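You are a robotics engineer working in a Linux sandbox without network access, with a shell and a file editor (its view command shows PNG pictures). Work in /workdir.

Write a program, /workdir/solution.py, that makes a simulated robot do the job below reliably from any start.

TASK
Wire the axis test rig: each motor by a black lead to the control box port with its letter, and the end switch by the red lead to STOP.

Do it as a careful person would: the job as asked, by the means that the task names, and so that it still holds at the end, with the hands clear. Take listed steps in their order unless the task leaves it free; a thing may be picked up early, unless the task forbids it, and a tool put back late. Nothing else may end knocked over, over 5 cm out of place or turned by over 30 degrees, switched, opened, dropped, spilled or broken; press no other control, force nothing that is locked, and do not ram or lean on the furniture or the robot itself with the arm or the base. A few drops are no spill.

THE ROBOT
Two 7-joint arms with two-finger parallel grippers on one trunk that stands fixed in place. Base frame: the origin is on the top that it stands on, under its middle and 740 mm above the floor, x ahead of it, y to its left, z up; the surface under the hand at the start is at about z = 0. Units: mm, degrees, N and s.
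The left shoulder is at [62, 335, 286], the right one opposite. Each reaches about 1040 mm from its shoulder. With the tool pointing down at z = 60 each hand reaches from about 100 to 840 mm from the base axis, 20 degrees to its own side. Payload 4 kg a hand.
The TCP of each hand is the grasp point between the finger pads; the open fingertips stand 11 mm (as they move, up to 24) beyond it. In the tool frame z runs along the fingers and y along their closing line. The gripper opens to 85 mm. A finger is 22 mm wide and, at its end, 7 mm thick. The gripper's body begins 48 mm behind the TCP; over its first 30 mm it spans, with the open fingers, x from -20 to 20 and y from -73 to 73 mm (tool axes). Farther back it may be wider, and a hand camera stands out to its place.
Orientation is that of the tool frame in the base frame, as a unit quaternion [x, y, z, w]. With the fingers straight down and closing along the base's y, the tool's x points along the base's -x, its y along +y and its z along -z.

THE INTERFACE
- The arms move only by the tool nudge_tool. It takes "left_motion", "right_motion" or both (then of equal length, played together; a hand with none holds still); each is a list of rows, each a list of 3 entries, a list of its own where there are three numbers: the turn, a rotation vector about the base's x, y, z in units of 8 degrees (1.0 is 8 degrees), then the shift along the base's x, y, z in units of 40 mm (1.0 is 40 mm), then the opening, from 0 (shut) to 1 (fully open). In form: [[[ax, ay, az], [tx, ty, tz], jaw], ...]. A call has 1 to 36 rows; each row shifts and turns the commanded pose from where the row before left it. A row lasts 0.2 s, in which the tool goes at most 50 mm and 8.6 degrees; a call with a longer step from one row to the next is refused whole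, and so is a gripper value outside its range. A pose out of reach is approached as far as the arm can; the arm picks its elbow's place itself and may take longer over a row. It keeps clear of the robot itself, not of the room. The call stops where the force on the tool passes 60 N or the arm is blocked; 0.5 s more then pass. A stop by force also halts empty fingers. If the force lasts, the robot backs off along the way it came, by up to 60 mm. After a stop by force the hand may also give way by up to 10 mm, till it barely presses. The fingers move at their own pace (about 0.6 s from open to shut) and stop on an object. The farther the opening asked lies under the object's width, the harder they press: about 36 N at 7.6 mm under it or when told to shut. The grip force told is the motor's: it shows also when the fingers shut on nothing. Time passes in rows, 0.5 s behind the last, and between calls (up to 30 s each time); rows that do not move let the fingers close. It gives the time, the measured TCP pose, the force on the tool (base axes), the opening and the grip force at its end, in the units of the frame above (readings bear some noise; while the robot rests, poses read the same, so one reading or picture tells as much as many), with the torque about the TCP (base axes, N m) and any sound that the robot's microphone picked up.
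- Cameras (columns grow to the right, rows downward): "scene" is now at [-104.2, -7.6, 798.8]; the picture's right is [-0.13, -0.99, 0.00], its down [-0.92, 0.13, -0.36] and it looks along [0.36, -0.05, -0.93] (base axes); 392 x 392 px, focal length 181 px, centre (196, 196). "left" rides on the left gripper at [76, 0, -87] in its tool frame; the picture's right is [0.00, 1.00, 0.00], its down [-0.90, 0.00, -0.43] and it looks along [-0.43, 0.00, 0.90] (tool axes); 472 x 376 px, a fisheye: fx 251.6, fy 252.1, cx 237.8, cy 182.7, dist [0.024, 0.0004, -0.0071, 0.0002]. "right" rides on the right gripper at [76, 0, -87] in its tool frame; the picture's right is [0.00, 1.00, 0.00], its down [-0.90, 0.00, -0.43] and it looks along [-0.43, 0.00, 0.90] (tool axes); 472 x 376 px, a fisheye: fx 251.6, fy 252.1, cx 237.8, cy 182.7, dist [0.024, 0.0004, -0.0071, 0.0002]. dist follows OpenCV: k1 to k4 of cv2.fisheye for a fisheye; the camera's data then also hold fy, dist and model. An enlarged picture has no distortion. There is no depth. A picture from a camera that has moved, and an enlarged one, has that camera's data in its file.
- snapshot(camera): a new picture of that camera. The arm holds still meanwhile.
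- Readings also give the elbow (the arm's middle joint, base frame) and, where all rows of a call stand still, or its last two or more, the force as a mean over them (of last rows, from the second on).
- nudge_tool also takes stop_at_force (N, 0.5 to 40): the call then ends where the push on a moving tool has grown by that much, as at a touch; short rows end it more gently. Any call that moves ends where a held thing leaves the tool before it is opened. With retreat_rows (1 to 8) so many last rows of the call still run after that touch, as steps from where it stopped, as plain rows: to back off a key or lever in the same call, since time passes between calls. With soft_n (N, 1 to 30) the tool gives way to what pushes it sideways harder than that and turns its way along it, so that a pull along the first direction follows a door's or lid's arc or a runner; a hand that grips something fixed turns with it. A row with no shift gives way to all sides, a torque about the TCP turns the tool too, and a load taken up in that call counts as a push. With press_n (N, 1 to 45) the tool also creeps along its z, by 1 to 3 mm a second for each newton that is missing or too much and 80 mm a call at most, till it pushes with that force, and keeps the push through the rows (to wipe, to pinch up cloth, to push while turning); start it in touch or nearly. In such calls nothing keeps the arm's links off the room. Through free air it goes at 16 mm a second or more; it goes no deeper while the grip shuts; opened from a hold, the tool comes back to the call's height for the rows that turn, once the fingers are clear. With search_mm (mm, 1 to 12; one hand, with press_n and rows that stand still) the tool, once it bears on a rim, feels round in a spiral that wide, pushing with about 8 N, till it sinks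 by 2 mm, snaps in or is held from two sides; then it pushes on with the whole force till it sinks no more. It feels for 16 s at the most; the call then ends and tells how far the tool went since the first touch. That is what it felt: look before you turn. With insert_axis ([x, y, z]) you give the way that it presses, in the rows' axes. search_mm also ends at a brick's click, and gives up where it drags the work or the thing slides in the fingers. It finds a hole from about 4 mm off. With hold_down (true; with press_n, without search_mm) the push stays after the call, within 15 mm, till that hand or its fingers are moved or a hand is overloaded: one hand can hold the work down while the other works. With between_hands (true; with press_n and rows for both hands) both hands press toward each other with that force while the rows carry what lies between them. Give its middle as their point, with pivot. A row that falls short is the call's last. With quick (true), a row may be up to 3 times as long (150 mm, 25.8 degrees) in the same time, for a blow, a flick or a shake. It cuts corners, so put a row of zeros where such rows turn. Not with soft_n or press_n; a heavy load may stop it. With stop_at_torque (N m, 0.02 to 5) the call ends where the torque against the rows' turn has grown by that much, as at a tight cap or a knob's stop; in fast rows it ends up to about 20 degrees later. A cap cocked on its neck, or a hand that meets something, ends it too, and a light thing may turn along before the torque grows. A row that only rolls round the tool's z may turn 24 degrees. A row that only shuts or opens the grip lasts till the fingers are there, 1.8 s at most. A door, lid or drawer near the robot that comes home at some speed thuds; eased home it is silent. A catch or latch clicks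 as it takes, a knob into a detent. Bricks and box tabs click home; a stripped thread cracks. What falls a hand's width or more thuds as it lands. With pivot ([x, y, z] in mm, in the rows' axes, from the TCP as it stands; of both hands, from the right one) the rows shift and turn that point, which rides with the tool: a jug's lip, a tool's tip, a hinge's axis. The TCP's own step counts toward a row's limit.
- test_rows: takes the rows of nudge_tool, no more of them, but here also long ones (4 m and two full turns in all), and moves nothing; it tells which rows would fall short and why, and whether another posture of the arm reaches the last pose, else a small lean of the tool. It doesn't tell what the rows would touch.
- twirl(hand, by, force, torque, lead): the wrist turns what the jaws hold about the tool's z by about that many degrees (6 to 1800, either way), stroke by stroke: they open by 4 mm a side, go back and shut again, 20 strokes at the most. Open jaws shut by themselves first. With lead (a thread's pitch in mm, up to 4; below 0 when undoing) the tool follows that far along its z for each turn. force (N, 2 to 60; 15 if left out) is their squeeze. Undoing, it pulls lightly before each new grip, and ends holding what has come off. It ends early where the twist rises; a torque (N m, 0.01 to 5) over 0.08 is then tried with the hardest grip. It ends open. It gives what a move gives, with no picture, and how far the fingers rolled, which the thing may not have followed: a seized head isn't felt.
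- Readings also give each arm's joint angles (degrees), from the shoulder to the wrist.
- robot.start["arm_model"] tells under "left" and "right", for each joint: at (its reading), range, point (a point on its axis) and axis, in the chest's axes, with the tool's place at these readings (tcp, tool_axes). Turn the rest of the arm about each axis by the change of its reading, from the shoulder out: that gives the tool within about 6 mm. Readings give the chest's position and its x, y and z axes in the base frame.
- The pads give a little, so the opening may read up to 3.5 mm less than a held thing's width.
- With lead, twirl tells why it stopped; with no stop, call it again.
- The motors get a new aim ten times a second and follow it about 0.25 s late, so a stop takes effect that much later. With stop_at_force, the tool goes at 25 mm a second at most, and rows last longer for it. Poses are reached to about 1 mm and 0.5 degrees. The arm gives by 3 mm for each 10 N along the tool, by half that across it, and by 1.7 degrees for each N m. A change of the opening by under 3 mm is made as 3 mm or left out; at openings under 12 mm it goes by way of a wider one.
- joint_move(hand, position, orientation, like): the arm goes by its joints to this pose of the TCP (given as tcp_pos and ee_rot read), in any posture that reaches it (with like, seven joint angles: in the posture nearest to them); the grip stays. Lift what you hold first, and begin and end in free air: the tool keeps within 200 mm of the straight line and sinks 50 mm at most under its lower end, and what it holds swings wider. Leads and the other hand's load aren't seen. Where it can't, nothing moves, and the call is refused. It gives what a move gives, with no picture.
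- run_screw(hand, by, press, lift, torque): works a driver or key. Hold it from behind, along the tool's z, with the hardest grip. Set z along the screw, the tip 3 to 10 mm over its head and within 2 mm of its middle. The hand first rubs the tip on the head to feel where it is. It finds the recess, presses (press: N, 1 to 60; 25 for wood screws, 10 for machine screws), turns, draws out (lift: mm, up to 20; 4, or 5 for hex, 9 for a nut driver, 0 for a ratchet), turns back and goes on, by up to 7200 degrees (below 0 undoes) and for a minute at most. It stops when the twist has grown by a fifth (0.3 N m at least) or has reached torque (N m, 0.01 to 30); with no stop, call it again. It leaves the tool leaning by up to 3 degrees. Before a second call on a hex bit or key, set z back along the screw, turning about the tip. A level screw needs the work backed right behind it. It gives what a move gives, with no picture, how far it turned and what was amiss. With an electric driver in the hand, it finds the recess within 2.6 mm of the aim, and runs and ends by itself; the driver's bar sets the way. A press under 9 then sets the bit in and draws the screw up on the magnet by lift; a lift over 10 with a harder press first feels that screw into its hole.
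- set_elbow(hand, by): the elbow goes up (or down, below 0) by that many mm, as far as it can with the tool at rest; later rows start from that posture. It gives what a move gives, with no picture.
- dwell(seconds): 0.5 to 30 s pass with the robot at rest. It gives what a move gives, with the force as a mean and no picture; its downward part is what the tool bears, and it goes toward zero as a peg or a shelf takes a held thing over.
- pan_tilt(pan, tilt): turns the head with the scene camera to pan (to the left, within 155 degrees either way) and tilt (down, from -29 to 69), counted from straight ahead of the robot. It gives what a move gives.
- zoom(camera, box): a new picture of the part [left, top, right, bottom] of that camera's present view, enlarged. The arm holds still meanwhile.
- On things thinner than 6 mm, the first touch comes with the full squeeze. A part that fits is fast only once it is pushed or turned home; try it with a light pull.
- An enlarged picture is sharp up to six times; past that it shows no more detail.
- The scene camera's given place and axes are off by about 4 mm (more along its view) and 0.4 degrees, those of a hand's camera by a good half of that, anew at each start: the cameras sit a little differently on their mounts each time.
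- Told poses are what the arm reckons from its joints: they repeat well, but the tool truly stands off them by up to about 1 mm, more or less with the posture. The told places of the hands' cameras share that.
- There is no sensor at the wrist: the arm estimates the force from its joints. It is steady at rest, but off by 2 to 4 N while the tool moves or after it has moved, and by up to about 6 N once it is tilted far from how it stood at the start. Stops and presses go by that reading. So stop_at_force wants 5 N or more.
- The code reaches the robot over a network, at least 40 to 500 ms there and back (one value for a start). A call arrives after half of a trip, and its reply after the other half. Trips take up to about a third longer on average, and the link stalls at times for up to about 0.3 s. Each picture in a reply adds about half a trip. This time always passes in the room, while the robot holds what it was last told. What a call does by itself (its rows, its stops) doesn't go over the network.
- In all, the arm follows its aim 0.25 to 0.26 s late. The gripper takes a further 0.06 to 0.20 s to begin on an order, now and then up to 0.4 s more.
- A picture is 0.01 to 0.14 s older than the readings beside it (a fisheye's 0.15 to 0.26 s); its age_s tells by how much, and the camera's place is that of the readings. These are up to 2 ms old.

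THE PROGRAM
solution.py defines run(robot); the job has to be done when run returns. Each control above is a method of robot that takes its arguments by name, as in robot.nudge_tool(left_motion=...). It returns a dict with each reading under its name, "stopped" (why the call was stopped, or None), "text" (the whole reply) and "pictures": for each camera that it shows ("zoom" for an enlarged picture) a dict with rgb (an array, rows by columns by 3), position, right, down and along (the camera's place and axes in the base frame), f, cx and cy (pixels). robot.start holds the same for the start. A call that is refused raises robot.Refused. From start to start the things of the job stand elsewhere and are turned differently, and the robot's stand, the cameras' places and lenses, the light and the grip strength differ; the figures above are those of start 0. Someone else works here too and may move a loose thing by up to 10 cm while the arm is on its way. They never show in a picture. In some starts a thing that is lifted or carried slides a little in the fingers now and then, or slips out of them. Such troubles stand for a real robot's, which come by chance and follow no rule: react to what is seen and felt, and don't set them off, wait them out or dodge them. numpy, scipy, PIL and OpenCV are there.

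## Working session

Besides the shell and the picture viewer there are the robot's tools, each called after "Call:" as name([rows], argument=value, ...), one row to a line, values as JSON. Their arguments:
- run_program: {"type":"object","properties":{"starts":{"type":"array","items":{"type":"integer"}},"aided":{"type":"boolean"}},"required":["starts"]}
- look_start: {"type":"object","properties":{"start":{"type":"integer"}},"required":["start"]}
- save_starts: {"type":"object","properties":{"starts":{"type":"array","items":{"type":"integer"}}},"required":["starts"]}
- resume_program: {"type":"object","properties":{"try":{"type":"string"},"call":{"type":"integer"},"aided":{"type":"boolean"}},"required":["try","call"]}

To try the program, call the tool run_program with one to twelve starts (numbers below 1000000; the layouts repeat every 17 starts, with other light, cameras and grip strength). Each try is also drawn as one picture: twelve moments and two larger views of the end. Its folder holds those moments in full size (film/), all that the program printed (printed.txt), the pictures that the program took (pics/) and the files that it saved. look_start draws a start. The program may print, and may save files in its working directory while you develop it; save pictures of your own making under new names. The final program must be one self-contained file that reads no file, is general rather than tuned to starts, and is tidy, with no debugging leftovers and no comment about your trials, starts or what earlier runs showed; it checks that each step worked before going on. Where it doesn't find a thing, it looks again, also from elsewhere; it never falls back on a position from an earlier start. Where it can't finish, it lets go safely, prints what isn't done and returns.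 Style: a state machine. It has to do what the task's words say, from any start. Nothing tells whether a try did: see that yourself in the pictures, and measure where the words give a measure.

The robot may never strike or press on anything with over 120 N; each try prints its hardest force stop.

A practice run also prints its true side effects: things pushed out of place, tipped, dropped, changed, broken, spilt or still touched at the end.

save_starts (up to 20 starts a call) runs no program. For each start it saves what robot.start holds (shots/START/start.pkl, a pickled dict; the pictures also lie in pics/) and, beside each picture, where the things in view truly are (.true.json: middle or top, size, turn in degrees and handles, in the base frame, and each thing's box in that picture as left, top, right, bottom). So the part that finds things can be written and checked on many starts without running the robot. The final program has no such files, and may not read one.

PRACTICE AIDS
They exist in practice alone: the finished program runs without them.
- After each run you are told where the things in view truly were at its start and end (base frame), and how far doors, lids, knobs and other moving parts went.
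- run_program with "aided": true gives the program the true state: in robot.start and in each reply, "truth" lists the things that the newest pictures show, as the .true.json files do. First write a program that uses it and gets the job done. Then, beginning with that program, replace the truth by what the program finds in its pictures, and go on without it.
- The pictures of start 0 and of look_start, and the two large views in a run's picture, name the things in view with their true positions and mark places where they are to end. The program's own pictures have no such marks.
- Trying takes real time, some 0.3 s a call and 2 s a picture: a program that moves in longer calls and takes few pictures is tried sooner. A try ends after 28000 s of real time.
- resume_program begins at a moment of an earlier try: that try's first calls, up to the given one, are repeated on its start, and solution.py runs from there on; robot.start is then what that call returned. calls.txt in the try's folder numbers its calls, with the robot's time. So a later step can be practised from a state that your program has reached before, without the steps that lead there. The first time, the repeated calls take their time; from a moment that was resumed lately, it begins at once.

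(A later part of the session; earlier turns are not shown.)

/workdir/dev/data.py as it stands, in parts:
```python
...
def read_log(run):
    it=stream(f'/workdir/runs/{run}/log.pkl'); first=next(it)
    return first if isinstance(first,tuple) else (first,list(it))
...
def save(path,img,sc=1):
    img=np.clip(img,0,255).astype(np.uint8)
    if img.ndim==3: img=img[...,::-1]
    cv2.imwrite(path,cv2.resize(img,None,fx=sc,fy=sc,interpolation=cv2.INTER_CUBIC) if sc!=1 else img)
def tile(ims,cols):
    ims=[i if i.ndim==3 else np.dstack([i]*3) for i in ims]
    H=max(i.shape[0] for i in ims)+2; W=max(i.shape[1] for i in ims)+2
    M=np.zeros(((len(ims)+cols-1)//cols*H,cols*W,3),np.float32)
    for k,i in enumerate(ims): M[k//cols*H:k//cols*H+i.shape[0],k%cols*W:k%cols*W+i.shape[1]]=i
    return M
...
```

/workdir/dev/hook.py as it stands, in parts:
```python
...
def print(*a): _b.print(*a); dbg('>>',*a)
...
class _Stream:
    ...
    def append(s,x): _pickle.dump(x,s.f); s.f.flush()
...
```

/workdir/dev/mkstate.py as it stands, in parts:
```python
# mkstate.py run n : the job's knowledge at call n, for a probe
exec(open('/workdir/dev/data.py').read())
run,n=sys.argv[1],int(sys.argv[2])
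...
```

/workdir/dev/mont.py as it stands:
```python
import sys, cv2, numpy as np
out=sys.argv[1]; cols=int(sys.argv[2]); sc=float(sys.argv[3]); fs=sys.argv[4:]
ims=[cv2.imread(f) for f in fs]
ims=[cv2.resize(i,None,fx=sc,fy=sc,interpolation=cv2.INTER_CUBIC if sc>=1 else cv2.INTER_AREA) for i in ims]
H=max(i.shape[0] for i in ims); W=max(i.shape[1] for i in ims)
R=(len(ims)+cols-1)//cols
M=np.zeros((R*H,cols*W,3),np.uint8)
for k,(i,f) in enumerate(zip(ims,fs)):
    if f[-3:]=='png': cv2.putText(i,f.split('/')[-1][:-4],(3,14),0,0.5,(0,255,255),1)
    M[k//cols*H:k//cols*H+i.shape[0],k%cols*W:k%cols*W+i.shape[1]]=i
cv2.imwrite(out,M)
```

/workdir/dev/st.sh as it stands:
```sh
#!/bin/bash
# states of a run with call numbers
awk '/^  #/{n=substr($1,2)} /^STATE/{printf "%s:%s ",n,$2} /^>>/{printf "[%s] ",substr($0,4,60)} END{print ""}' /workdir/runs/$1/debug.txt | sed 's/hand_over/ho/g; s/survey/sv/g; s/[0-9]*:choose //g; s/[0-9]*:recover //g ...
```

```bash
cd /workdir; ls runs | tail -20; dev/st.sh 032_start26; grep -v '^  #' runs/032_start26/debug.txt | head -80; sed -n 1,400p runs/032_start26/debug.txt | awk '/#5[0-9] |#6[0-9] |#7[0-9] |#8[0-5] /' | cut -c1-220
```

```text
024_start0
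025_start0
026_start7
027_start7
028_start17
028_start18
028_start19
028_start20
028_start21
028_start22
028_start24
028_start26
028_start27
028_start29
028_start30
028_start33
029_start17
030_start27
031_start30
032_start26
:first :sv 11:search 47:fetch 65:lay_down 75:sv 86:search 123:me [me: there is no plug where one was seen] 136:sv 144:search 179:fetch [fetch: the fingers missed the stray plug] 205:sv 213:search 246:fetch [fetch: the fingers missed the stray plug] 271:sv 279:search 316:fetch [fetch: the fingers missed the stray plug] 342:sv 350:search 386:fetch [fetch: the fingers missed the stray plug] 412:sv 420:search 456:fetch [fetch: the fingers missed the stray plug] 482:sv 490:search 526:fetch [fetch: the fingers missed the stray plug] 552:sv 560:search 597:fetch [fetch: the fingers missed the stray plug] 623:sv 631:search 665:fetch [fetch: the fingers missed the stray plug] 691:sv 699:search 735:fetch [fetch: the fingers missed the stray plug] 760:sv 768:search 806:fetch [fetch: the right arm did not arrive (stopped in row 2 (right] 838:sv 846:search 882:fetch [fetch: the fingers missed the stray plug] 908:sv [Not done: 1 plugs are not in their sockets.] [cpu 171.4 calls 916 MB 407] 
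STATE first
STATE survey
BOX (array([-0.7, -1.3]), np.float64(0.6832965767172205))
TARGET [107.9 -19.   68. ] [(0, None)]
STATE choose
PLUGS [([319.0, -512.0], 0.47)]
STATE search
STATE choose
PLUGS []
STATE fetch
STRAYS [(array([ 335. , -221.4,   72.9]), np.float32(0.7999007)), (array([ 337.6, -524.2,   30.9]), np.float32(0.70538026)), (array([ 274.8, -570. ,   39.9]), np.float32(0.6882857)), (array([ 315.1, -509.4,    6.9]), np.float32(0.60979235)), (array([ 290.2, -549.8,    6.9]), np.float32(0.5899629)), (array([ 222.1, -563.5,   18.9]), np.float32(0.50839925))]
FIT lying (np.float64(0.12), array([   0.3,    0.7,    0.7,   -0.3,   -0.6,    0.7,    0.9,   -0.4,    0. ,  338.5, -239.5,   65.5]))
GRAB [ 335.  -221.4   72.9] False 0.5258375956025445 [ 335.2 -221.4   83.2] 16.5
STATE lay_down
STATE survey
BOX (array([0.1, 0.4]), np.float64(-0.3167034232827688))
TARGET [107.9 -19.   68. ] [(0, None)]
STATE choose
PLUGS []
STATE search
STATE choose
PLUGS [([420.0, -304.0], 0.56)]
PICK right [ 419.5 -303.5    5.5] -4.10902789634485 False
STATE measure
FIT lying (np.float64(0.3924050632911392), array([   0.8,   -0.2,    0.5,    0.3,   -0.7,   -0.7,    0.5,    0.7,   -0.5,  406.4, -289.1,    8.7]))
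>> measure: there is no plug where one was seen
STATE recover
STATE survey
BOX (array([0.1, 0.4]), np.float64(-0.3167034232827688))
TARGET [107.9 -19.   68. ] [(0, None)]
STATE choose
PLUGS [([319.0, -512.0], 0.48)]
STATE search
STATE choose
PLUGS []
STATE fetch
STRAYS [(array([ 337.4, -524.3,   30.9]), np.float32(0.6953575)), (array([ 274.4, -570.3,   39.9]), np.float32(0.66686106)), (array([ 314.8, -509.5,    6.9]), np.float32(0.5911023)), (array([ 289.9, -549.8,    6.9]), np.float32(0.5711339))]
FIT lying (np.float64(0.3076923076923077), array([   0.4,   -0.9,    0.1,   -0. ,   -0.1,   -1. ,    0.9,    0.4,   -0.1,  341.2, -527.3,   19.3]))
GRAB [ 337.4 -524.3   30.9] False 0.5860806860904165 [ 337.5 -523.9   33.2] 2.5
>> fetch: the fingers missed the stray plug
STATE recover
STATE survey
BOX (array([0.1, 0.4]), np.float64(-0.3167034232827688))
TARGET [107.9 -19.   68. ] [(0, None)]
STATE choose
PLUGS []
STATE search
STATE choose
PLUGS []
STATE fetch
STRAYS [(array([ 274.6, -569.7,   39.9]), np.float32(0.6643478)), (array([ 313.9, -502.4,    6.9]), np.float32(0.61395216)), (array([ 310.8, -551.2,   48.9]), np.float32(0.48734108)), (array([ 245.9, -587.1,   54.9]), np.float32(0.48097277))]
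FIT lying (np.float64(0.25), array([  -0.1,    0. ,    1. ,   -0.7,   -0.7,   -0.1,    0.7,   -0.7,    0.1,  277.1, -578.7,    6.9]))
GRAB [ 274.6 -569.7   39.9] False 0.609766591211925 [ 274.5 -569.9   41.7] 2.5
>> fetch: the fingers missed the stray plug
STATE recover
STATE survey
BOX (array([0.1, 0.4]), np.float64(-0.3167034232827688))
TARGET [107.9 -19.   68. ] [(0, None)]
STATE choose
PLUGS []
STATE search
STATE choose
PLUGS [([16.0, -0.0], 0.7)]
STATE fetch
STRAYS [(array([ 313.9, -499.7,    6.9]), np.float32(0.62039113)), (array([ 305.4, -553.5,   36.9]), np.float32(0.5347572)), (array([ 217.7, -556.3,   24.9]), np.float32(0.5099362))]
FIT lying (np.float64(0.2625), array([   0.7,    0.7,   -0. ,    0.3,   -0.4,   -0.9,   -0.6,    0.6,   -0.5,  302.1, -508.8,    8.8]))
GRAB [ 313.9 -499.7    6.9] False 0.6597378059590098 [ 313.9 -500.6   26.7] 2.0
>> fetch: the fingers missed the stray plug
STATE recover
STATE survey
BOX (array([0.1, 0.4]), np.float64(-0.3167034232827688))
TARGET [107.9 -19.   68. ] [(0, None)]
STATE choose
PLUGS []
STATE search
STATE choose
PLUGS [([-11.0, -24.0], 0.58)]
STATE fetch
STRAYS [(array([ 309. , -551.9,   30.9]), np.float32(0.66735166)), (array([ 217.9, -556.7,   21.9]), np.float32(0.6392455))]
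FIT lying (np.float64(0.1698630136986301), array([   0.6,    0.7,   -0.2,   -0.4,    0.2,   -0.9,   -0.6,    0.6,    0.4,  301.3, -555.1,   31.5]))
  #50 test right every row is in reach
  #51 dwell r  t1145.0 p[335.2, -222.5, 173.4] F[-0.2, -1.1, 1.2] w85.1 q[7, 10, -16, 124, 4, 46, 20] 
  #52 zoom right
  #53 nudge r {'stop_at_force': 9} t1149.8 p[234.6, -222.5, 193.1] F[0.8, -1.6, -1.4] w85.1 q[9, -5, -20, 134, -2, 50, 17] 
  #54 dwell r  t1150.8 p[234.8, -222.5, 193.0] F[1.0, -1.4, -1.4] w85.1 q[9, -4, -20, 134, -2, 50, 18] 
  #55 zoom right
  #56 nudge r {'stop_at_force': 9} t1155.8 p[335.4, -222.6, 173.4] F[-1.6, -1.3, 1.2] w85.1 q[7, 10, -16, 124, 4, 46, 20] 
  #57 test right every row is in reach
  #58 nudge r {'stop_at_force': 9} t1166.5 p[335.3, -222.2, 279.4] F[-0.4, -1.4, -0.3] w85.1 q[5, 1, -16, 111, 0, 68, 24] 
  #59 test right every row is in reach
  #60 nudge r  t1167.8 p[334.7, -221.6, 172.6] F[0.2, -1.5, 1.0] w85.1 q[7, 10, -16, 124, 4, 46, 20] 
  #61 test right every row is in reach
  #62 nudge r  t1169.3 p[334.6, -221.6, 172.9] F[0.8, -1.3, 0.3] w33.6 q[7, 10, -16, 124, 4, 46, 19] 
  #63 nudge r {'stop_at_force': 6} t1174.9 p[335.5, -221.1, 82.3] F[-0.6, -1.6, 3.0] w33.6 q[13, 23, -12, 132, 12, 26, 11] ['stopped in row 25 (right hand): the force on the tool changed by as mu']
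  #64 nudge r  t1176.5 p[335.2, -221.4, 83.2] F[0.0, -0.7, 3.8] w16.5 q[12, 23, -12, 132, 12, 26, 12] 
  #65 nudge r {'stop_at_force': 6} t1181.9 p[334.7, -221.4, 172.0] F[0.7, -1.1, -1.3] w16.5 q[7, 10, -16, 124, 4, 46, 19] 
  #66 test right every row is in reach
  #67 nudge r {'stop_at_force': 6} t1183.5 p[335.3, -221.6, 189.8] F[0.1, -1.4, 0.1] w16.5 q[7, 8, -16, 122, 3, 50, 20] 
  #68 nudge r {'stop_at_force': 9} t1197.7 p[515.6, -321.8, 55.2] F[0.6, 0.1, 0.7] w16.0 q[12, 39, 14, 141, 10, -37, -14] 
  #69 nudge r {'stop_at_force': 7} t1199.3 p[516.5, -321.5, 30.4] F[0.7, -0.2, 1.0] w16.0 q[12, 44, 13, 141, 9, -42, -14] 
  #70 nudge r  t1200.5 p[516.4, -321.5, 30.4] F[0.8, -0.2, 1.2] w28.0 q[12, 44, 13, 141, 9, -42, -14] 
  #71 test right every row is in reach
  #72 nudge r {'stop_at_force': 9} t1203.2 p[511.9, -321.7, 78.2] F[0.1, 0.5, -0.2] w28.0 q[12, 34, 13, 141, 10, -32, -14] 
  #73 test right every row is in reach
  #74 nudge r {'stop_at_force': 6} t1211.0 p[511.9, -321.6, 254.2] F[0.0, -0.3, 0.0] w28.0 q[-2, 4, -4, 127, 8, 12, -9] 
  #75 nudge r {'stop_at_force': 6} t1212.8 p[511.5, -320.8, 279.4] F[-0.1, 0.0, -0.2] w28.0 q[-3, 1, -5, 124, 5, 17, -6] 
  #76 test right every row is in reach
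  #77 nudge r  t1214.8 p[380.0, -500.6, 339.7] F[1.9, -0.5, 0.0] w28.0 q[-20, 7, 11, 93, -2, 80, 30] 
  #78 nudge r  t1216.2 p[380.2, -500.3, 339.4] F[1.2, -0.2, -0.3] w85.1 q[-19, 7, 11, 93, -2, 80, 30] 
  #79 dwell r  t1217.2 p[380.2, -500.3, 339.4] F[1.1, -0.3, -0.3] w85.1 q[-19, 7, 11, 93, -2, 80, 30] 
  #80 zoom scene
  #81 zoom scene
  #82 zoom scene
  #83 zoom scene
  #84 zoom scene
  #85 zoom scene
```

```bash
cd /workdir; cat src/30_motion.py; cat src/60_plan.py
```

```text
# ---------------------------------------------------------------- moving

TRAVEL_HEIGHT = 280  # over the arches of plugged leads
ROOM_X = (-190, 720)  # no link goes farther back or ahead than this
OPENING = 85.0
GUARD = 9  # N: more than this on a moving hand means that it has met or caught something


class Setback(Exception):
    """A step did not work; the state machine decides how to go on."""


class Mover:
    """Plans and makes the arms' motions, and keeps the latest readings."""

    def __init__(self, robot):
        self.robot, self.now = robot, robot.start
        chest = np.array(self.now["chest position"])
        self.arms = {h: Arm(self.now["arm_model"][h], chest) for h in HANDS}
        self.jaw = {h: 1.0 for h in HANDS}
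        self.post = [(step(middle), np.array(half)) for middle, half in POST]
        self.things = []
        self.still = True
        self.snaps = self.pops = 0  # how many plugs have been heard to go home, and to come out

    def tool(self, hand):
        T = step(self.now[hand + "_tcp_pos"])
        T[:3, :3] = Rotation.from_quat(self.now[hand + "_ee_rot"]).as_matrix()
        return T

    def joints(self, hand):
        return np.radians([self.now[hand + "_joint angles"]])

    def width(self, hand):
        return self.now[hand + "_gripper_width"]

    def force(self, hand):
        return np.array(self.now[hand + "_force"])

    def balls(self, hand):
        return self.arms[hand].balls(self.joints(hand))

    # -- judging

    def clearance(self, hand, q, other):
        """The least gap of each posture to the table, the room, the things and the robot."""
        arm = self.arms[hand]
        balls = arm.balls(q)
        links = len(ARM_BALLS)
        floor = np.r_[np.full(links, 90), np.full(len(HAND_BALLS), -10)]
        gap = np.minimum.reduce([balls[..., 2] - floor, balls[..., 0] - ROOM_X[0], ROOM_X[1] - balls[..., 0]]
                                + [box_distance(T, half, balls) for T, half in self.post + self.things])
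        own = np.concatenate([np.tile(arm.column, (len(q), 1, 1)), balls[:, :3]], 1)
        for part, against, radii in ((slice(links, None), own, [48, 48, 48, 65, 50, 50]), (slice(None), other, RADII),
                                     (slice(None), self.arms[OTHER[hand]].column[None], 48)):
            apart = norm(balls[:, part, None] - against[:, None], axis=-1) - radii
            gap[:, part] = np.minimum(gap[:, part], apart.min(-1))
        return (gap - RADII).min(1)

    def ease(self, hand, q, miss, other):
        """From 0 to 1 for postures that will do, the more the freer; below 0 for the others."""
        arm = self.arms[hand]
        worst = np.minimum(self.clearance(hand, q, other) / 40, (arm.slack(q) - 2) / 20)
        return np.where(miss < 5, np.minimum(worst, 1), -1)

    def trace(self, hand, q, paths, other=None, grace=0):
        """Follows one path from each posture, forgiving some want of room at its first steps.

        Gives the last postures and the paths' ease."""
        other = self.balls(OTHER[hand]) if other is None else other
        other = np.broadcast_to(other, (len(q),) + other.shape[1:])
        q, ease = q.copy(), np.ones(len(q))
        for k in range(paths.shape[1]):
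            live = np.flatnonzero(ease > 0)
            if len(live):
                q[live], miss = self.arms[hand].solve(q[live], paths[live, k], 4)
                gone = norm((paths[live, k] - paths[live, 0])[:, :3, 3], axis=1)
                here = self.ease(hand, q[live], miss, other[live]) + grace * (miss < 5) * (gone < 120)
                ease[live] = np.minimum(ease[live], here)
        return q, ease

    def try_out(self, hand, paths):
        """Traces paths from where the arm stands, be that a tight place."""
        q = self.joints(hand)
        grace = max(0, 0.15 - self.ease(hand, q, 0, self.balls(OTHER[hand]))[0])
        return self.trace(hand, np.repeat(q, len(paths), 0), paths, grace=grace)

    def postures(self, hand, paths, other=None):
        """For each path the best posture to begin it in, the posture at its end, and its worth."""
        arm = self.arms[hand]
        count = len(paths)
        seeds = np.concatenate([arm.seeds(paths[:, 0]), np.tile(self.joints(hand), (count, 1, 1))], 1)
        which = np.repeat(np.arange(count), seeds.shape[1])
        begin, _ = arm.solve(seeds.reshape(-1, 7), paths[which, 0], 22)
        end, ease = self.trace(hand, begin, paths[which], None if other is None else other[which])
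        way = np.abs(begin - self.joints(hand)).max(1)
        worth = np.where(ease > 0, 2 + ease - 0.05 * way - (oddness(begin) + oddness(end)) / 2, -1)
        worth = worth.reshape(count, -1)
        best = worth.argmax(1) + seeds.shape[1] * np.arange(count)
        return begin[best], end[best], worth.max(1)

    def rows(self, hand, path, speed=46):
        rows, last = [], self.tool(hand)
        for T in path:
            turn, shift = turn_between(last, T), T[:3, 3] - last[:3, 3]
            n = int(max(1, np.ceil(norm(shift) / speed), np.ceil(norm(turn) / 8.4)))
            rows += [[(turn / n / 8).tolist(), (shift / n / 40).tolist(), self.jaw[hand]]] * n
            last = T
        return rows

    def in_reach(self, hand, path):
        """Asks the robot whether the arm, as it stands, can follow the path."""
        keep = np.unique(np.linspace(len(path) - 1, 0, min(len(path), 36)).round().astype(int))
        path = np.concatenate([[self.tool(hand)], path[keep]])
        rows = [[(turn_between(A, B) / 8).tolist(), ((B - A)[:3, 3] / 40).tolist(), self.jaw[hand]]
                for A, B in zip(path, path[1:])]
        return "fall short" not in self.robot.test_rows(**{hand + "_motion": rows})["text"]

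    # -- acting

    def note(self, reply, still=False):
        self.now, self.still = reply, still
        heard = "".join(line for line in reply["text"].splitlines() if line.startswith("heard"))
        self.snaps += heard.count("snap")
        self.pops += heard.count("pop")

    def send(self, hand, rows, **options):
        self.note(self.robot.nudge_tool(**{hand + "_motion": rows}, **options))

    def rest(self):
        """Lets the arms come fully to rest."""
        if not self.still:
            self.note(self.robot.dwell(seconds=0.5), still=True)

    def attempt(self, hand, path, speed=46, guard=None):
        """Moves through the poses, stopping at a touch of the guard's force; tells whether it arrived."""
        rows = self.rows(hand, path, speed)
        for k in range(0, len(rows), 36):
            self.send(hand, rows[k:k + 36], **({"stop_at_force": guard} if guard else {}))
            if self.now["stopped"]:
                return False
        tool = self.tool(hand)
        return norm((path[-1] - tool)[:3, 3]) < 5 and norm(turn_between(path[-1], tool)) < 3

    def follow(self, hand, path, speed=46, guard=None):
        if not self.attempt(hand, path, speed, guard):
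            raise Setback(f"the {hand} arm did not arrive ({self.now['stopped'] or 'out of reach'})")

    def retrace(self, hand, path):
        """Goes back along a path from the nearest of its poses."""
        nearest = norm((path - self.tool(hand))[:, :3, 3], axis=1).argmin()
        self.attempt(hand, path[nearest::-1], 25, GUARD)

    def settle(self, hand, goal):
        """Takes out what is left of the way to a pose."""
        tool = self.tool(hand)
        if norm((goal - tool)[:3, 3]) > 0.6 or norm(turn_between(tool, goal)) > 0.7:
            self.follow(hand, [goal])

    def freest(self, hand, goals):
        """The first of these poses that the arm can go straight to, or else the freest."""
        paths = np.array([blend(self.tool(hand), goal, 4) for goal in goals])
        _, ease = self.try_out(hand, paths)
        order = np.argsort(-np.minimum(ease, 0.1), kind="stable")
        return goals[next((k for k in order[:4] if self.in_reach(hand, paths[k])), order[0])]

    def set_jaw(self, hand, width):
        self.jaw[hand] = float(min(width / OPENING, 1))
        self.send(hand, [[[0, 0, 0], [0, 0, 0], self.jaw[hand]]])

    def ways_up(self, T):
        """Poses at the height for travel that a hand might rise to, the plainest first."""
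        ways = [UP, -T[:3, 2]] + [UP + slant * heading(a) for slant in (0.25, 0.5) for a in range(0, 360, 45)]
        return [moved(T, way / way[2] * max(0, TRAVEL_HEIGHT - T[2, 3])) for way in ways if way[2] > 0.3]

    def way_up(self, hand, T, q):
        """The first of them that is free from this posture, and the posture there."""
        tops = self.ways_up(T)
        q, ease = self.trace(hand, np.tile(q, (len(tops), 1)), np.array([blend(T, top, 4) for top in tops]))
        best = np.minimum(ease, 0.25).argmax()
        return tops[best], q[best]

    def swing(self, hand, goal, posture):
        """Goes to a pose by the arm's joints."""
        try:
            self.note(self.robot.joint_move(
                hand=hand, position=goal[:3, 3].tolist(), like=np.degrees(posture).tolist(),
                orientation=Rotation.from_matrix(goal[:3, :3]).as_quat().tolist()))
        except self.robot.Refused as why:
            raise Setback(f"no way for the {hand} arm: {why}")

    def reach(self, hand, goal, posture):
        """Brings an empty hand to a pose, over the things on the table, in about that posture."""
        start = self.tool(hand)
        top, like = self.way_up(hand, goal, posture)
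        near = norm((goal - start)[:3, 3]) < 130 and norm(turn_between(start, goal)) < 100
        corners = [start, goal] if near else [start, self.way_up(hand, start, self.joints(hand))[0], top, goal]
        for long_way in (False, True):
            path = route(corners, long_way)
            end, ease = self.try_out(hand, path[None])
            if ease[0] > 0.05 and np.abs(end - posture).max() < 0.7 and self.in_reach(hand, path):
                return self.follow(hand, path)
        if not self.back_off(hand):
            raise Setback(f"the {hand} hand has caught on something")
        self.swing(hand, top, like)
        if norm((goal - self.tool(hand))[:3, 3]) > 3:
            self.follow(hand, [goal])

    def back_off(self, hand, guard=GUARD):
        """Raises a hand to the height for travel; tells whether it got there without catching on anything."""
        start = self.tool(hand)
        if start[2, 3] > TRAVEL_HEIGHT - 5:
            return True
        return self.attempt(hand, [self.freest(hand, self.ways_up(start))], 5, guard) or not self.now["stopped"]

    def best_way(self, hand, options, counts, judge):
        """Of ways from the present pose, given as worth and corners, the best that the arm can follow."""
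        paths = np.array([sketch(corners, counts) for _, corners in options])
        _, ease = self.try_out(hand, paths)
        worth = ease + [worth for worth, _ in options] + judge(paths)
        for k in np.argsort(-worth + 99 * (ease <= 0))[:min(5, np.sum(ease > 0))]:
            if self.in_reach(hand, route(options[k][1])):
                return options[k][1]
        raise Setback(f"there is no place that the {hand} arm can get to")

    def go_to_one(self, hand, paths, bonus=0):
        """Brings an empty hand to the beginning of the best path that it can follow; gives its number."""
        begin, _, worth = self.postures(hand, paths)
        worth = np.where(worth > 0, worth + bonus, -np.inf)
        for k in np.argsort(-worth)[:min(4, np.isfinite(worth).sum())]:
            try:
                self.reach(hand, paths[k, 0], begin[k])
            except Setback as why:
                print(why)
                continue
            if paths.shape[1] == 1 or self.in_reach(hand, paths[k, 1:]):
                return k
        raise Setback(f"the {hand} arm has no posture for this")

    def unwind(self, hand):
        """Brings an arm with something hanging from its hand into a plain posture, at its present height."""
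        spots = np.array([pose((430, SIDE[hand] * 200, self.tool(hand)[2, 3]), -UP, heading(a))
                          for a in range(0, 360, 45)])
        begin, _, worth = self.postures(hand, spots[:, None])
        self.swing(hand, spots[worth.argmax()], begin[worth.argmax()])

    def park(self, hand):
        """Takes a hand aside, out of the other's way and out of the head's view."""
        side = SIDE[hand]
        tool = self.tool(hand)
        if side * tool[1, 3] < 470 or tool[2, 3] < 300:
            spots = [pose((380, side * 500, 340), -UP, heading(a)) for a in range(0, 360, 45)]
            self.go_to_one(hand, np.array(spots)[:, None])
        if self.jaw[hand] < 1:
            self.set_jaw(hand, OPENING)


def route(corners, long_way=False):
    """A path through poses, in steps that the arm takes in one row each; turns may go the long way."""
    parts = []
    for A, B in zip(corners, corners[1:]):
        turn = norm(turn_between(A, B))
        around = long_way and turn > 60
        count = max(norm((B - A)[:3, 3]) / 45, (380 - turn if around else turn) / 8)
        if count > 0.02:
            parts.append(blend(A, B, int(np.ceil(count)), around))
    return np.concatenate(parts) if parts else corners[-1][None]


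def sketch(corners, counts, long_way=False):
    """A path through poses in a fixed number of steps."""
    return np.concatenate([corners[0][None]] + [
        blend(A, B, count, long_way and norm(turn_between(A, B)) > 60)
        for A, B, count in zip(corners, corners[1:], counts)])


# ---------------------------------------------------------------- planning
# A lying plug is picked up by its front, from above, by the giver. The taker then grips its rear
# from behind, so that it can push the plug straight down. A plug's grip frame is its own frame,
# rolled so that y lies along the fingers' closing line.

FINGERTIP = 23.5  # beyond the TCP, at the openings used for plugs
TAKEN = step((0, 0, -32))  # the taker's tool in the grip frame
BACKED = step((0, 0, -60))  # from there to where the taker begins
RETREAT = step((20, 0, -40))  # the giver's way out
HOVER = 30.0  # a plug's front face over its socket, before it goes in
HIGH = 410.0  # a lead that is held by one plug at this height hangs clear of everything
HANG = 265.0  # how far the other plug hangs below it
CRUMPLED = 190.0  # a lead that hangs less than this is pulled straight
TETHER = 240.0  # how far a plug may be carried from the seated one at its cord's other end


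@dataclass
class Anchor:
    """Where the cord leaves a seated plug, and how far from there its other plug may go."""
    point: np.ndarray
    reach: float


@dataclass
class Grip:
    """A plug in a hand."""
    hand: str
    colour: str
    frame: np.ndarray  # the grip frame in the tool frame
    roll: float  # 0 if the fingers press on the narrow sides, 90 if on the wide ones
    resting: np.ndarray  # a tool pose in which the plug would rest on the table

    @property
    def plug(self):
        return self.frame @ step(turn=(0, 0, self.roll))

    @property
    def width(self):
        return THICK if self.roll else WIDE[self.colour]


@dataclass
class Pick:
    """A way to pick a plug up."""
    worth: float
    hand: str
    plug: Plug
    grasp: np.ndarray
    posture: np.ndarray  # over the grasp
    by_front: bool


def lying_grip(hand, plug, tool):
    """The grip that a hand at that pose would have on a lying plug."""
    level = pose(plug.pose[:3, 3], plug.pose[:3, 2], -tool[:3, 2])
    return Grip(hand, plug.colour, inv(tool) @ level, 90 * (abs(plug.pose[:3, 1] @ level[:3, 0]) > 0.707), tool)


def rear_grip(hand, colour, frame, roll):
    """The grip of a hand that holds a plug from behind; it would lay the plug down leaning."""
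    aslant = pose((0, 0, 0), heading(0) - 0.9 * UP, UP)
    return Grip(hand, colour, frame, roll, moved(aslant, UP * (4 - apply(aslant @ frame, (0, 0, TONGUE))[2])))


def opening_for(plug, tool):
    """How wide the fingers open to come down on a plug."""
    return np.abs(tool[:3, 1] @ plug.pose[:3, :3]) @ (THICK, WIDE[plug.colour], BODY) + 9


def grasps(plug, by_front, floor=1.3):
    """Tool poses for picking a plug up, with the fingertips that high at least, and how good each is.

    Only a grasp by the front leaves room for the other hand; the others serve to lay the plug elsewhere.
    The fingers lean toward a pair of faces: shut across its edges, a plug would jam."""
    level = pose(plug.pose[:3, 3], plug.pose[:3, 2], UP)
    twist = (np.degrees(np.arctan2(*plug.pose[:3, 0] @ level[:3, 1::-1])) + 90) % 180 - 90
    twist -= 90 * np.sign(twist) * (abs(twist) > 38)
    level = level @ step(turn=(0, 0, np.clip(twist, -28, 28)))
    shapes = (itertools.product((0,), (0, -9, 9, -17, 17), (0, -8, 8)) if by_front else
              itertools.product((0, 180, -20, 160, 20, 200), (0, -15, 15, -30, 30, -45, 45), (0, -14, 14, -28, 28)))
    poses, worth = [], []
    for yaw, pitch, roll in shapes:
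        T = (level @ pose((0, 0, -3 if by_front else -BODY / 2), (-1, 0, 0), (0, 0, 1))
             @ step(turn=(roll, pitch, 0)) @ step(turn=(0, 0, yaw)))
        T = T @ step((8 if by_front else 11 * T[2, 0], 0, -19.5))
        tips = [[x, side * (opening_for(plug, T) / 2 + 4), FINGERTIP] for x in (-10, 10) for side in (-1, 1)]
        short = max(0, floor - apply(T, tips)[:, 2].min())
        poses.append(T @ step((0, 0, -short)))
        worth.append(-abs(pitch) / 40 - abs(roll) / 15 - 0.7 * (yaw % 180 > 0) - (short / 5) ** 2)
    return np.array(poses), np.array(worth)


def pick_path(grasp, anchor):
    """Down to a grasp and up again: high with a free lead, a little with one that is plugged in."""
    over = grasp @ step((0, 0, -70))
    return [over, grasp, over, moved(over, UP * (HIGH - over[2, 3] if anchor is None else 10))]


def side_path(seat):
    """From a seated plug sideways out of its cord's arch."""
    return [seat @ step((28, 0, -18)), seat @ step((63, 0, -43))]


def meeting_poses(giver, anchor):
    """Grip frames at which a plug can change hands: it points aslant down, toward the giver's side."""
    if anchor is None:
        spots = [(x, y, HIGH) for x in (280, 400, 520) for y in (-160, 0, 160)]
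    else:
        spots = [anchor.point + anchor.reach * (away * heading(a) + rise * UP)
                 for away, rise in ((0.3, 0.6), (0.58, 0.48)) for a in range(0, 360, 45)]
    return np.array([pose(spot, heading(SIDE[giver] * yaw) - UP * np.tan(np.radians(dip)), UP)
                     for spot in spots for yaw in range(0, 181, 30) for dip in (35, 55)])


def cord_worth(paths, frame, anchor):
    """Below 0 where the cord would wind round a finger, and far below where it would be pulled."""
    if anchor is None:
        return np.zeros(len(paths))
    toward = anchor.point - apply(paths @ frame, [[0, 0, -BODY - BOOT]])[..., 0, :]
    span = norm(toward, axis=-1)
    local = (toward[..., None, :] @ paths[..., :3, :3])[..., 0, :]
    behind = local[..., 0] if frame[0, 2] < -0.5 else -local[..., 0]
    winding = np.abs(np.degrees(np.arctan2(local[..., 1], 25 + behind)))
    taut = span.max(1) > np.maximum(anchor.reach, span[:, 0] + 5)
    return -np.maximum(winding.max(1) - 60, 0) / 100 - 9 * taut


def carry_corners(start, hover, anchor, drop):
    """The taker's way to a socket. With a free lead it first goes to the drop, where the plug that hangs
    behind the fingers touches the table, and lays the cord out from there."""
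    if anchor is None:
        over = moved(hover, drop + 45 * hover[:3, 0] - hover[:3, 3])
        return [start, moved(over, UP * (HIGH - drop[2])), over, moved(hover, 10 * UP), hover]
    away = norm((hover[:3, 3] - anchor.point)[:2])
    rise = np.sqrt(max(0, (anchor.reach - 25) ** 2 - away ** 2)) + anchor.point[2]
    return [start, moved(hover, UP * np.clip(rise - hover[2, 3], 25, 110)), hover]


def drop_worth(hover, drop):
    """A lead is laid out best when it hangs on the side of the fingers that is away from the socket."""
    return 0 if drop is None else 0.25 * unit((hover[:3, 3] - drop)[:2]) @ hover[:2, 0]


def hover_poses(socket, plug):
    """The two tool poses that hold a plug, given in the tool frame, over a socket."""
    return np.array([socket @ pose(HOVER * UP, -UP, (way, 0, 0)) @ inv(plug) for way in (1, -1)])


class Planner:
    """Chooses grasps and handovers for a plug that is to go into a socket."""

    def __init__(self, mover, socket, anchor, drops):
        self.mover, self.socket, self.anchor, self.drops = mover, socket, anchor, drops
        self.parked = {hand: mover.balls(hand) for hand in HANDS}
        self.known = {}

    def branches(self, hand, T):
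        """The really different postures in which an arm can stand at a pose."""
        arm = self.mover.arms[hand]
        seeds = np.concatenate([self.mover.joints(hand), arm.seeds(T[None])[0]])
        q, miss = arm.solve(seeds, np.tile(T, (len(seeds), 1, 1)), 25)
        ease = self.mover.ease(hand, q, miss, self.parked[OTHER[hand]])
        kept = []
        for k in np.argsort(oddness(q) - ease):
            if ease[k] > 0 and all(np.abs(q[k] - other).max() > 1 for other in kept):
                kept.append(q[k])
        return kept[:3]

    def best_of(self, hand, trials, count):
        """Traces sets of paths, one to each meeting pose. Gives for each pose the best worth and trial,
        and the posture at the path's end."""
        best, which, last = np.full(count, -99.0), np.zeros(count, int), np.zeros((count, 7))
        for k, (q, paths, bonus) in enumerate(trials):
            end, ease = self.mover.trace(hand, np.tile(q, (count, 1)), paths, self.parked[OTHER[hand]])
            worth = ease + bonus - oddness(end)
            better = (ease > 0) & (worth > best)
            best[better], which[better], last[better] = worth[better], k, end[better]
        return best, which, last

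    def carries(self, hand, start, plug):
        """The ways from a pose to the socket that a hand may take, each with its drop, the best first."""
        hovers = hover_poses(self.socket, plug)
        options = [(carry_corners(start, hover, self.anchor, drop), long_way, drop,
                    bonus + drop_worth(hover, drop) - 0.3 * long_way)
                   for hover in hovers for bonus, drop in self.drops for long_way in (False, True)]
        ways = np.array([sketch(corners, (12, 2, 2, 2), long_way) for corners, long_way, _, _ in options])
        paths = np.concatenate([ways, moved(ways[:, -1:], -HOVER * UP)], 1)
        _, ease = self.mover.try_out(hand, paths)
        worth = ease + [bonus for *_, bonus in options] + cord_worth(ways, plug, self.anchor)
        return [(route(*options[k][:2]), options[k][2]) for k in np.argsort(-worth) if ease[k] > 0 and worth[k] > -5]

    def takings(self, taker, roll):
        """For each meeting pose: how well the taker gets from there to the socket, and its posture there."""
        if (taker, roll) not in self.known:
            starts = meeting_poses(OTHER[taker], self.anchor) @ TAKEN
            hovers = hover_poses(self.socket, inv(TAKEN) @ step(turn=(0, 0, roll)))
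            seats = moved(hovers, -HOVER * UP)
            postures = [self.branches(taker, seat) for seat in seats]
            for bonus, drop in self.drops:
                trials = []
                for hover, seat, branches in zip(hovers, seats, postures):
                    ways = np.array([sketch(carry_corners(T, hover, self.anchor, drop), (9, 2, 2, 2)) for T in starts])
                    paths = np.concatenate([np.tile(seat, (len(ways), 1, 1, 1)), ways[:, ::-1],
                                            (starts @ BACKED)[:, None]], 1)
                    worth = bonus + drop_worth(hover, drop) + cord_worth(ways, inv(TAKEN), self.anchor)
                    trials += [(q, paths, worth) for q in branches]
                worth, _, q = self.best_of(taker, trials, len(starts))
                self.known[taker, roll] = worth, q
                if np.mean(worth > -5) > 0.1:
                    break
        return self.known[taker, roll]

    def meetings(self, grip, postures, lead_in):
        """The handovers open to a giver that begins in one of these postures and first follows a path.

        Each is a worth, the giver's first posture, its way on from the path, and the taker's posture."""
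        giver, taker = grip.hand, OTHER[grip.hand]
        goals = meeting_poses(giver, self.anchor) @ inv(grip.frame)
        taking, taker_q = self.takings(taker, grip.roll)
        goals, taker_q, taking = (values[taking > -5] for values in (goals, taker_q, taking))
        if not len(goals):
            return []
        trials = []
        for long_way in (False, True):
            ways = np.array([sketch([lead_in[-1], T], (12,), long_way) for T in goals])
            paths = np.concatenate([np.tile(lead_in, (len(ways), 1, 1, 1)), ways,
                                    np.stack([goals @ RETREAT, goals], 1)], 1)
            trials += [(q, paths, cord_worth(ways, grip.frame, self.anchor) - 0.3 * long_way) for q in postures]
        giving, which, q = self.best_of(giver, trials, len(goals))
        apart = norm(self.mover.arms[giver].balls(q)[:, :, None] - self.mover.arms[taker].balls(taker_q)[:, None],
                     axis=-1) - RADII - RADII[:, None]
        over_things = np.max([box_distance(T, half + [0, 0, 500], goals[:, :3, 3]) < 20
                              for T, half in self.mover.things], axis=0)
        worth = np.where(apart.min((1, 2)) > 25, giving + taking - 0.4 * over_things, -99)
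        return [(worth[k], trials[which[k]][0], route([lead_in[-1], goals[k]], which[k] >= len(postures)), taker_q[k])
                for k in np.argsort(-worth)[:12] if worth[k] > -5]

    def pick(self, hand, plug, by_front, tries):
        """The best way for a hand to pick a plug up, or None.

        After failed tries the grasp is varied, and every other time the fingers stay over the cords."""
        poses, bonus = grasps(plug, by_front, (1.3, 4.5)[tries % 2])
        bonus += 0.3 * min(tries, 4) * np.random.default_rng(tries).random(len(bonus))
        paths = np.array([sketch(pick_path(T, self.anchor), (1, 1, 4)) for T in poses])
        begin, _, worth = self.mover.postures(hand, paths)
        for k in np.argsort(-worth - bonus + 99 * (worth <= 0))[:min(2, np.sum(worth > 0))]:
            if not by_front:
                return Pick(worth[k] + bonus[k], hand, plug, poses[k], begin[k], by_front)
            found = self.meetings(lying_grip(hand, plug, poses[k]), self.branches(hand, paths[k, 0]), paths[k])
            if found:
                return Pick(found[0][0] + bonus[k], hand, plug, poses[k], found[0][1], by_front)
        return None
```

```bash
cd /workdir; cat dev/data.py; cat dev/dn.py; ls runs/032_start26 | head -60; ls runs/032_start26/pics | wc -l
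```

```text
import pickle, glob, time, sys
exec(''.join(open(f).read() for f in sorted(glob.glob('/workdir/src/*.py'))))
np.set_printoptions(precision=2,suppress=True,linewidth=200)
class FakeMover(Mover):
    def __init__(s, now): s.now=now
    def balls(s,h): return FakeMover.arms[h].balls(s.joints(h))
def stream(path):
    with open(path,'rb') as f:
        while True:
            try: yield pickle.load(f)
            except (EOFError,pickle.UnpicklingError): return
def read_log(run):
    it=stream(f'/workdir/runs/{run}/log.pkl'); first=next(it)
    return first if isinstance(first,tuple) else (first,list(it))
def read_fits(run):
    xs=list(stream(f'/workdir/runs/{run}/fits.pkl'))
    return xs[0] if xs and isinstance(xs[0],list) else xs
def load(run,lo=0,hi=1500):
    start,log=read_log(run)
    fixes={c:np.eye(4) for c in('scene','left','right')}
    pics=[]; now=start
    FakeMover.arms={h:Arm(start['arm_model'][h],np.array(start['chest position'])) for h in HANDS}
    for n,(name,k,r) in enumerate(log,1):
        if isinstance(r,str): continue
        if 'left_tcp_pos' in r: now=r
        if name=='zoom' and (n<60 or lo<=n<=hi):
            m=FakeMover(now); p=Picture(k['camera'],r['pictures']['zoom'],fixes,m); p.raw=r['pictures']['zoom']
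            p.n=n; p.truth=r.get('truth'); p.m=m; p.box=k['box']
            pics.append(p)
    return start,pics,fixes
def save(path,img,sc=1):
    img=np.clip(img,0,255).astype(np.uint8)
    if img.ndim==3: img=img[...,::-1]
    cv2.imwrite(path,cv2.resize(img,None,fx=sc,fy=sc,interpolation=cv2.INTER_CUBIC) if sc!=1 else img)
def tile(ims,cols):
    ims=[i if i.ndim==3 else np.dstack([i]*3) for i in ims]
    H=max(i.shape[0] for i in ims)+2; W=max(i.shape[1] for i in ims)+2
    M=np.zeros(((len(ims)+cols-1)//cols*H,cols*W,3),np.float32)
    for k,i in enumerate(ims): M[k//cols*H:k//cols*H+i.shape[0],k%cols*W:k%cols*W+i.shape[1]]=i
    return M
def overlay(p,plug,sc=1):
    im=np.clip(p.rgb,0,255).astype(np.uint8).copy()
    pts,n=outline(p,plug.pose,plug.colour)
    for u in p.project(pts): cv2.circle(im,tuple(np.round(u*16).astype(int)),20,(0,255,0),-1,cv2.LINE_AA,4)
    a=p.project(apply(plug.pose,[[0,0,-29],[0,0,8]]))
    for u in a: cv2.circle(im,tuple(np.round(u*16).astype(int)),40,(0,120,255),-1,cv2.LINE_AA,4)
    c=p.project(plug.middle); r=int(p.f*26/norm(plug.middle-p.eye))
    im=cv2.resize(cv2.getRectSubPix(im,(2*r,2*r),tuple(map(float,c))),(int(200*sc),)*2,interpolation=cv2.INTER_AREA)
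    cv2.putText(im,f'{p.n} {plug.score:.2f}',(2,12),0,.45,(255,255,0),1)
    return im
def load_fits(run,name='fit_held'):
    out=[]
    for nm,n,ps,args,res,truth in read_fits(run):
        if nm!=name: continue
        pics=[]
        for d in ps:
            p=Picture.__new__(Picture); p.camera=d['camera']; p.fixes={p.camera:np.eye(4)}; p.rgb=d['rgb'].astype(np.float32); p.told=d['pose']; p.f=d['f']; p.middle=d['middle']; p.fingers=d['fingers']; p.n=n; pics.append(p)
        out.append((n,pics,args,Plug(*res),truth))
    return out
def true_plug(truth,plug):
    c=apply(plug.pose,(0,0,-10.5)); ts=[t for t in truth if t['name'].endswith('plug')]
    return min(ts,key=lambda t:norm(t['centre']-c)) if ts else None
def wire(p,colour,roll,T,size=270,label=''):
    c=p.project(apply(T,(0,0,-9))); r=p.f*19/norm(apply(T,(0,0,-9))-p.eye); s=size/2/r
    M=np.array([[s,0,size/2-s*c[0]],[0,s,size/2-s*c[1]]])
    im=cv2.warpAffine((np.sqrt(np.clip(p.rgb,0,255)/255)*255).astype(np.uint8),M,(size,size),flags=cv2.INTER_CUBIC)
    sh=HeldShape(colour,roll); spots,along,out,radius,weight,side=sh.lines
    eye=apply(inv(T),p.eye); normal=unit(np.cross(along,spots-eye))
    points=spots+radius*normal*np.clip((normal*out).sum(-1,keepdims=True),-1,1)
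    points[...,2:]+=0.5*(norm(out,axis=1,keepdims=True)==1)*np.sign(eye[...,2:]-spots[:,2:])
    hid=np.any([hidden_by(*so,eye,spots+(radius+.15)*out) for so in sh.solids],axis=0)
    for u in p.project(apply(T,points[~hid])): cv2.circle(im,tuple(np.round((M@np.r_[u,1])*16).astype(int)),18,(0,255,0),-1,cv2.LINE_AA,4)
    cv2.putText(im,label,(2,12),0,.45,(255,255,0),1)
    return im
def calibrated(run,lo=0,hi=0):
    start,pics,fixes=load(run,lo,hi)
    T,k=find_box(pics[:6]); rig=Rig(T,k); P=[pics[6]]
    for p in pics[7:]:
        if p.camera=='scene': break
        P.append(p)
    ok=rig.calibrate(P,fixes,18) and rig.find_parts(P) and rig.calibrate(P,fixes,4)
    return start,pics,fixes,rig,ok
class _R:
    class Refused(Exception): pass
    def __init__(s,start): s.start=start
    def test_rows(s,**k): return {'text':'every row is in reach'}
def mover_at(run,n):
    start,log=read_log(run)
    m=Mover(_R(start)); m.now=[start,*[r for name,k,r in log[:n] if not isinstance(r,str) and 'left_tcp_pos' in r]][-1]
    truth=[start.get('truth'),*[r['truth'] for name,k,r in log[:n] if not isinstance(r,str) and 'truth' in r]][-1]
    return m,truth
# dn.py run first last : debug views whose call number lies in the range
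import sys,re,subprocess,glob,cv2,numpy as np
run,a,b=sys.argv[1],int(sys.argv[2]),int(sys.argv[3]); cols=int(sys.argv[4]) if len(sys.argv)>4 else 6
fs=sorted(glob.glob(f'/workdir/runs/{run}/v*.jpg'))
fs=[f for f in fs if '_' in f.split('/')[-1] and a<=int(f.split('_')[-1][:-4])<=b] if '_' in fs[0].split('/')[-1] else fs[a:b]
subprocess.run(['python','/workdir/dev/mont.py','/workdir/dev/a.png',str(cols),'1']+fs)
calls.txt
debug.txt
film
film.png
fits.pkl
log.pkl
pics
printed.txt
solution.py
v000_11.jpg
v001_56.jpg
v002_56.jpg
v003_86.jpg
v004_131.jpg
v005_131.jpg
v006_144.jpg
v007_188.jpg
v008_188.jpg
v009_213.jpg
v010_255.jpg
v011_255.jpg
v012_279.jpg
v013_325.jpg
v014_325.jpg
v015_350.jpg
v016_395.jpg
v017_395.jpg
v018_420.jpg
v019_465.jpg
v020_465.jpg
v021_490.jpg
v022_535.jpg
v023_535.jpg
v024_560.jpg
v025_606.jpg
v026_606.jpg
v027_631.jpg
v028_674.jpg
v029_674.jpg
v030_699.jpg
v031_744.jpg
v032_744.jpg
v033_768.jpg
v034_815.jpg
v035_815.jpg
v036_846.jpg
v037_891.jpg
v038_891.jpg
v039_916.jpg
480
```

```bash
cd /workdir; cat > dev/t35.py <<'E'
exec(open('/workdir/dev/data.py').read())
start,log=read_log('032_start26')
ims=[]
for n,(name,k,r) in enumerate(log,1):
    if isinstance(r,str): continue
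    if n in (11,47,52,86,123,131,144,179) or (name=='zoom' and 60<n<180 and n%20==0):
        t=r.get('truth')
        if t: print(n,[(x['name'][:9],np.round(x['centre']).tolist()) for x in t if x['name'].endswith('plug') and x['name'][0]=='m'])
    if name=='zoom' and (86<=n<=123 or 144<=n<=179 or n in (11,)):
        im=cv2.resize(r['pictures']['zoom']['rgb'],(380,380),interpolation=cv2.INTER_AREA).copy()
        cv2.putText(im,f"{n} {k['camera']}",(2,14),0,.5,(255,255,0),1); ims.append(im)
print(len(ims))
save('dev/a.png',tile(ims[:20],5))
E
python dev/t35.py
```

```text
11 [('motor plu', [413.0, -245.0, 79.0]), ('motor plu', [300.0, -217.0, 67.0]), ('motor plu', [328.0, -268.0, 67.0]), ('motor plu', [332.0, -225.0, 70.0]), ('motor plu', [344.0, -118.0, 79.0]), ('motor plu', [272.0, -164.0, 67.0])]
47 [('motor plu', [413.0, -245.0, 79.0]), ('motor plu', [300.0, -217.0, 67.0]), ('motor plu', [328.0, -268.0, 67.0]), ('motor plu', [332.0, -225.0, 70.0]), ('motor plu', [344.0, -118.0, 79.0]), ('motor plu', [272.0, -164.0, 67.0])]
52 [('motor plu', [413.0, -245.0, 79.0]), ('motor plu', [300.0, -217.0, 67.0]), ('motor plu', [328.0, -269.0, 67.0]), ('motor plu', [332.0, -225.0, 70.0]), ('motor plu', [344.0, -118.0, 79.0]), ('motor plu', [272.0, -164.0, 67.0])]
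80 [('motor plu', [413.0, -245.0, 79.0]), ('motor plu', [300.0, -217.0, 67.0]), ('motor plu', [344.0, -118.0, 79.0]), ('motor plu', [272.0, -164.0, 67.0])]
86 [('motor plu', [413.0, -245.0, 79.0]), ('motor plu', [300.0, -217.0, 67.0]), ('motor plu', [329.0, -270.0, 67.0]), ('motor plu', [412.0, -303.0, 17.0]), ('motor plu', [344.0, -118.0, 79.0]), ('motor plu', [272.0, -164.0, 67.0])]
123 [('motor plu', [413.0, -245.0, 79.0]), ('motor plu', [300.0, -217.0, 67.0]), ('motor plu', [329.0, -270.0, 67.0]), ('motor plu', [412.0, -303.0, 17.0]), ('motor plu', [344.0, -118.0, 79.0]), ('motor plu', [272.0, -164.0, 67.0])]
131 [('motor plu', [413.0, -245.0, 79.0]), ('motor plu', [300.0, -217.0, 67.0]), ('motor plu', [328.0, -270.0, 67.0]), ('motor plu', [352.0, -334.0, 19.0]), ('motor plu', [344.0, -118.0, 79.0]), ('motor plu', [272.0, -164.0, 67.0])]
140 [('motor plu', [413.0, -245.0, 79.0]), ('motor plu', [300.0, -217.0, 67.0]), ('motor plu', [344.0, -118.0, 79.0]), ('motor plu', [272.0, -164.0, 67.0])]
144 [('motor plu', [413.0, -245.0, 79.0]), ('motor plu', [300.0, -217.0, 67.0]), ('motor plu', [328.0, -270.0, 67.0]), ('motor plu', [352.0, -334.0, 19.0]), ('motor plu', [344.0, -118.0, 79.0]), ('motor plu', [272.0, -164.0, 67.0])]
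179 [('motor plu', [413.0, -245.0, 79.0]), ('motor plu', [300.0, -217.0, 67.0]), ('motor plu', [328.0, -270.0, 67.0]), ('motor plu', [352.0, -334.0, 19.0]), ('motor plu', [344.0, -118.0, 79.0]), ('motor plu', [272.0, -164.0, 67.0])]
21
```

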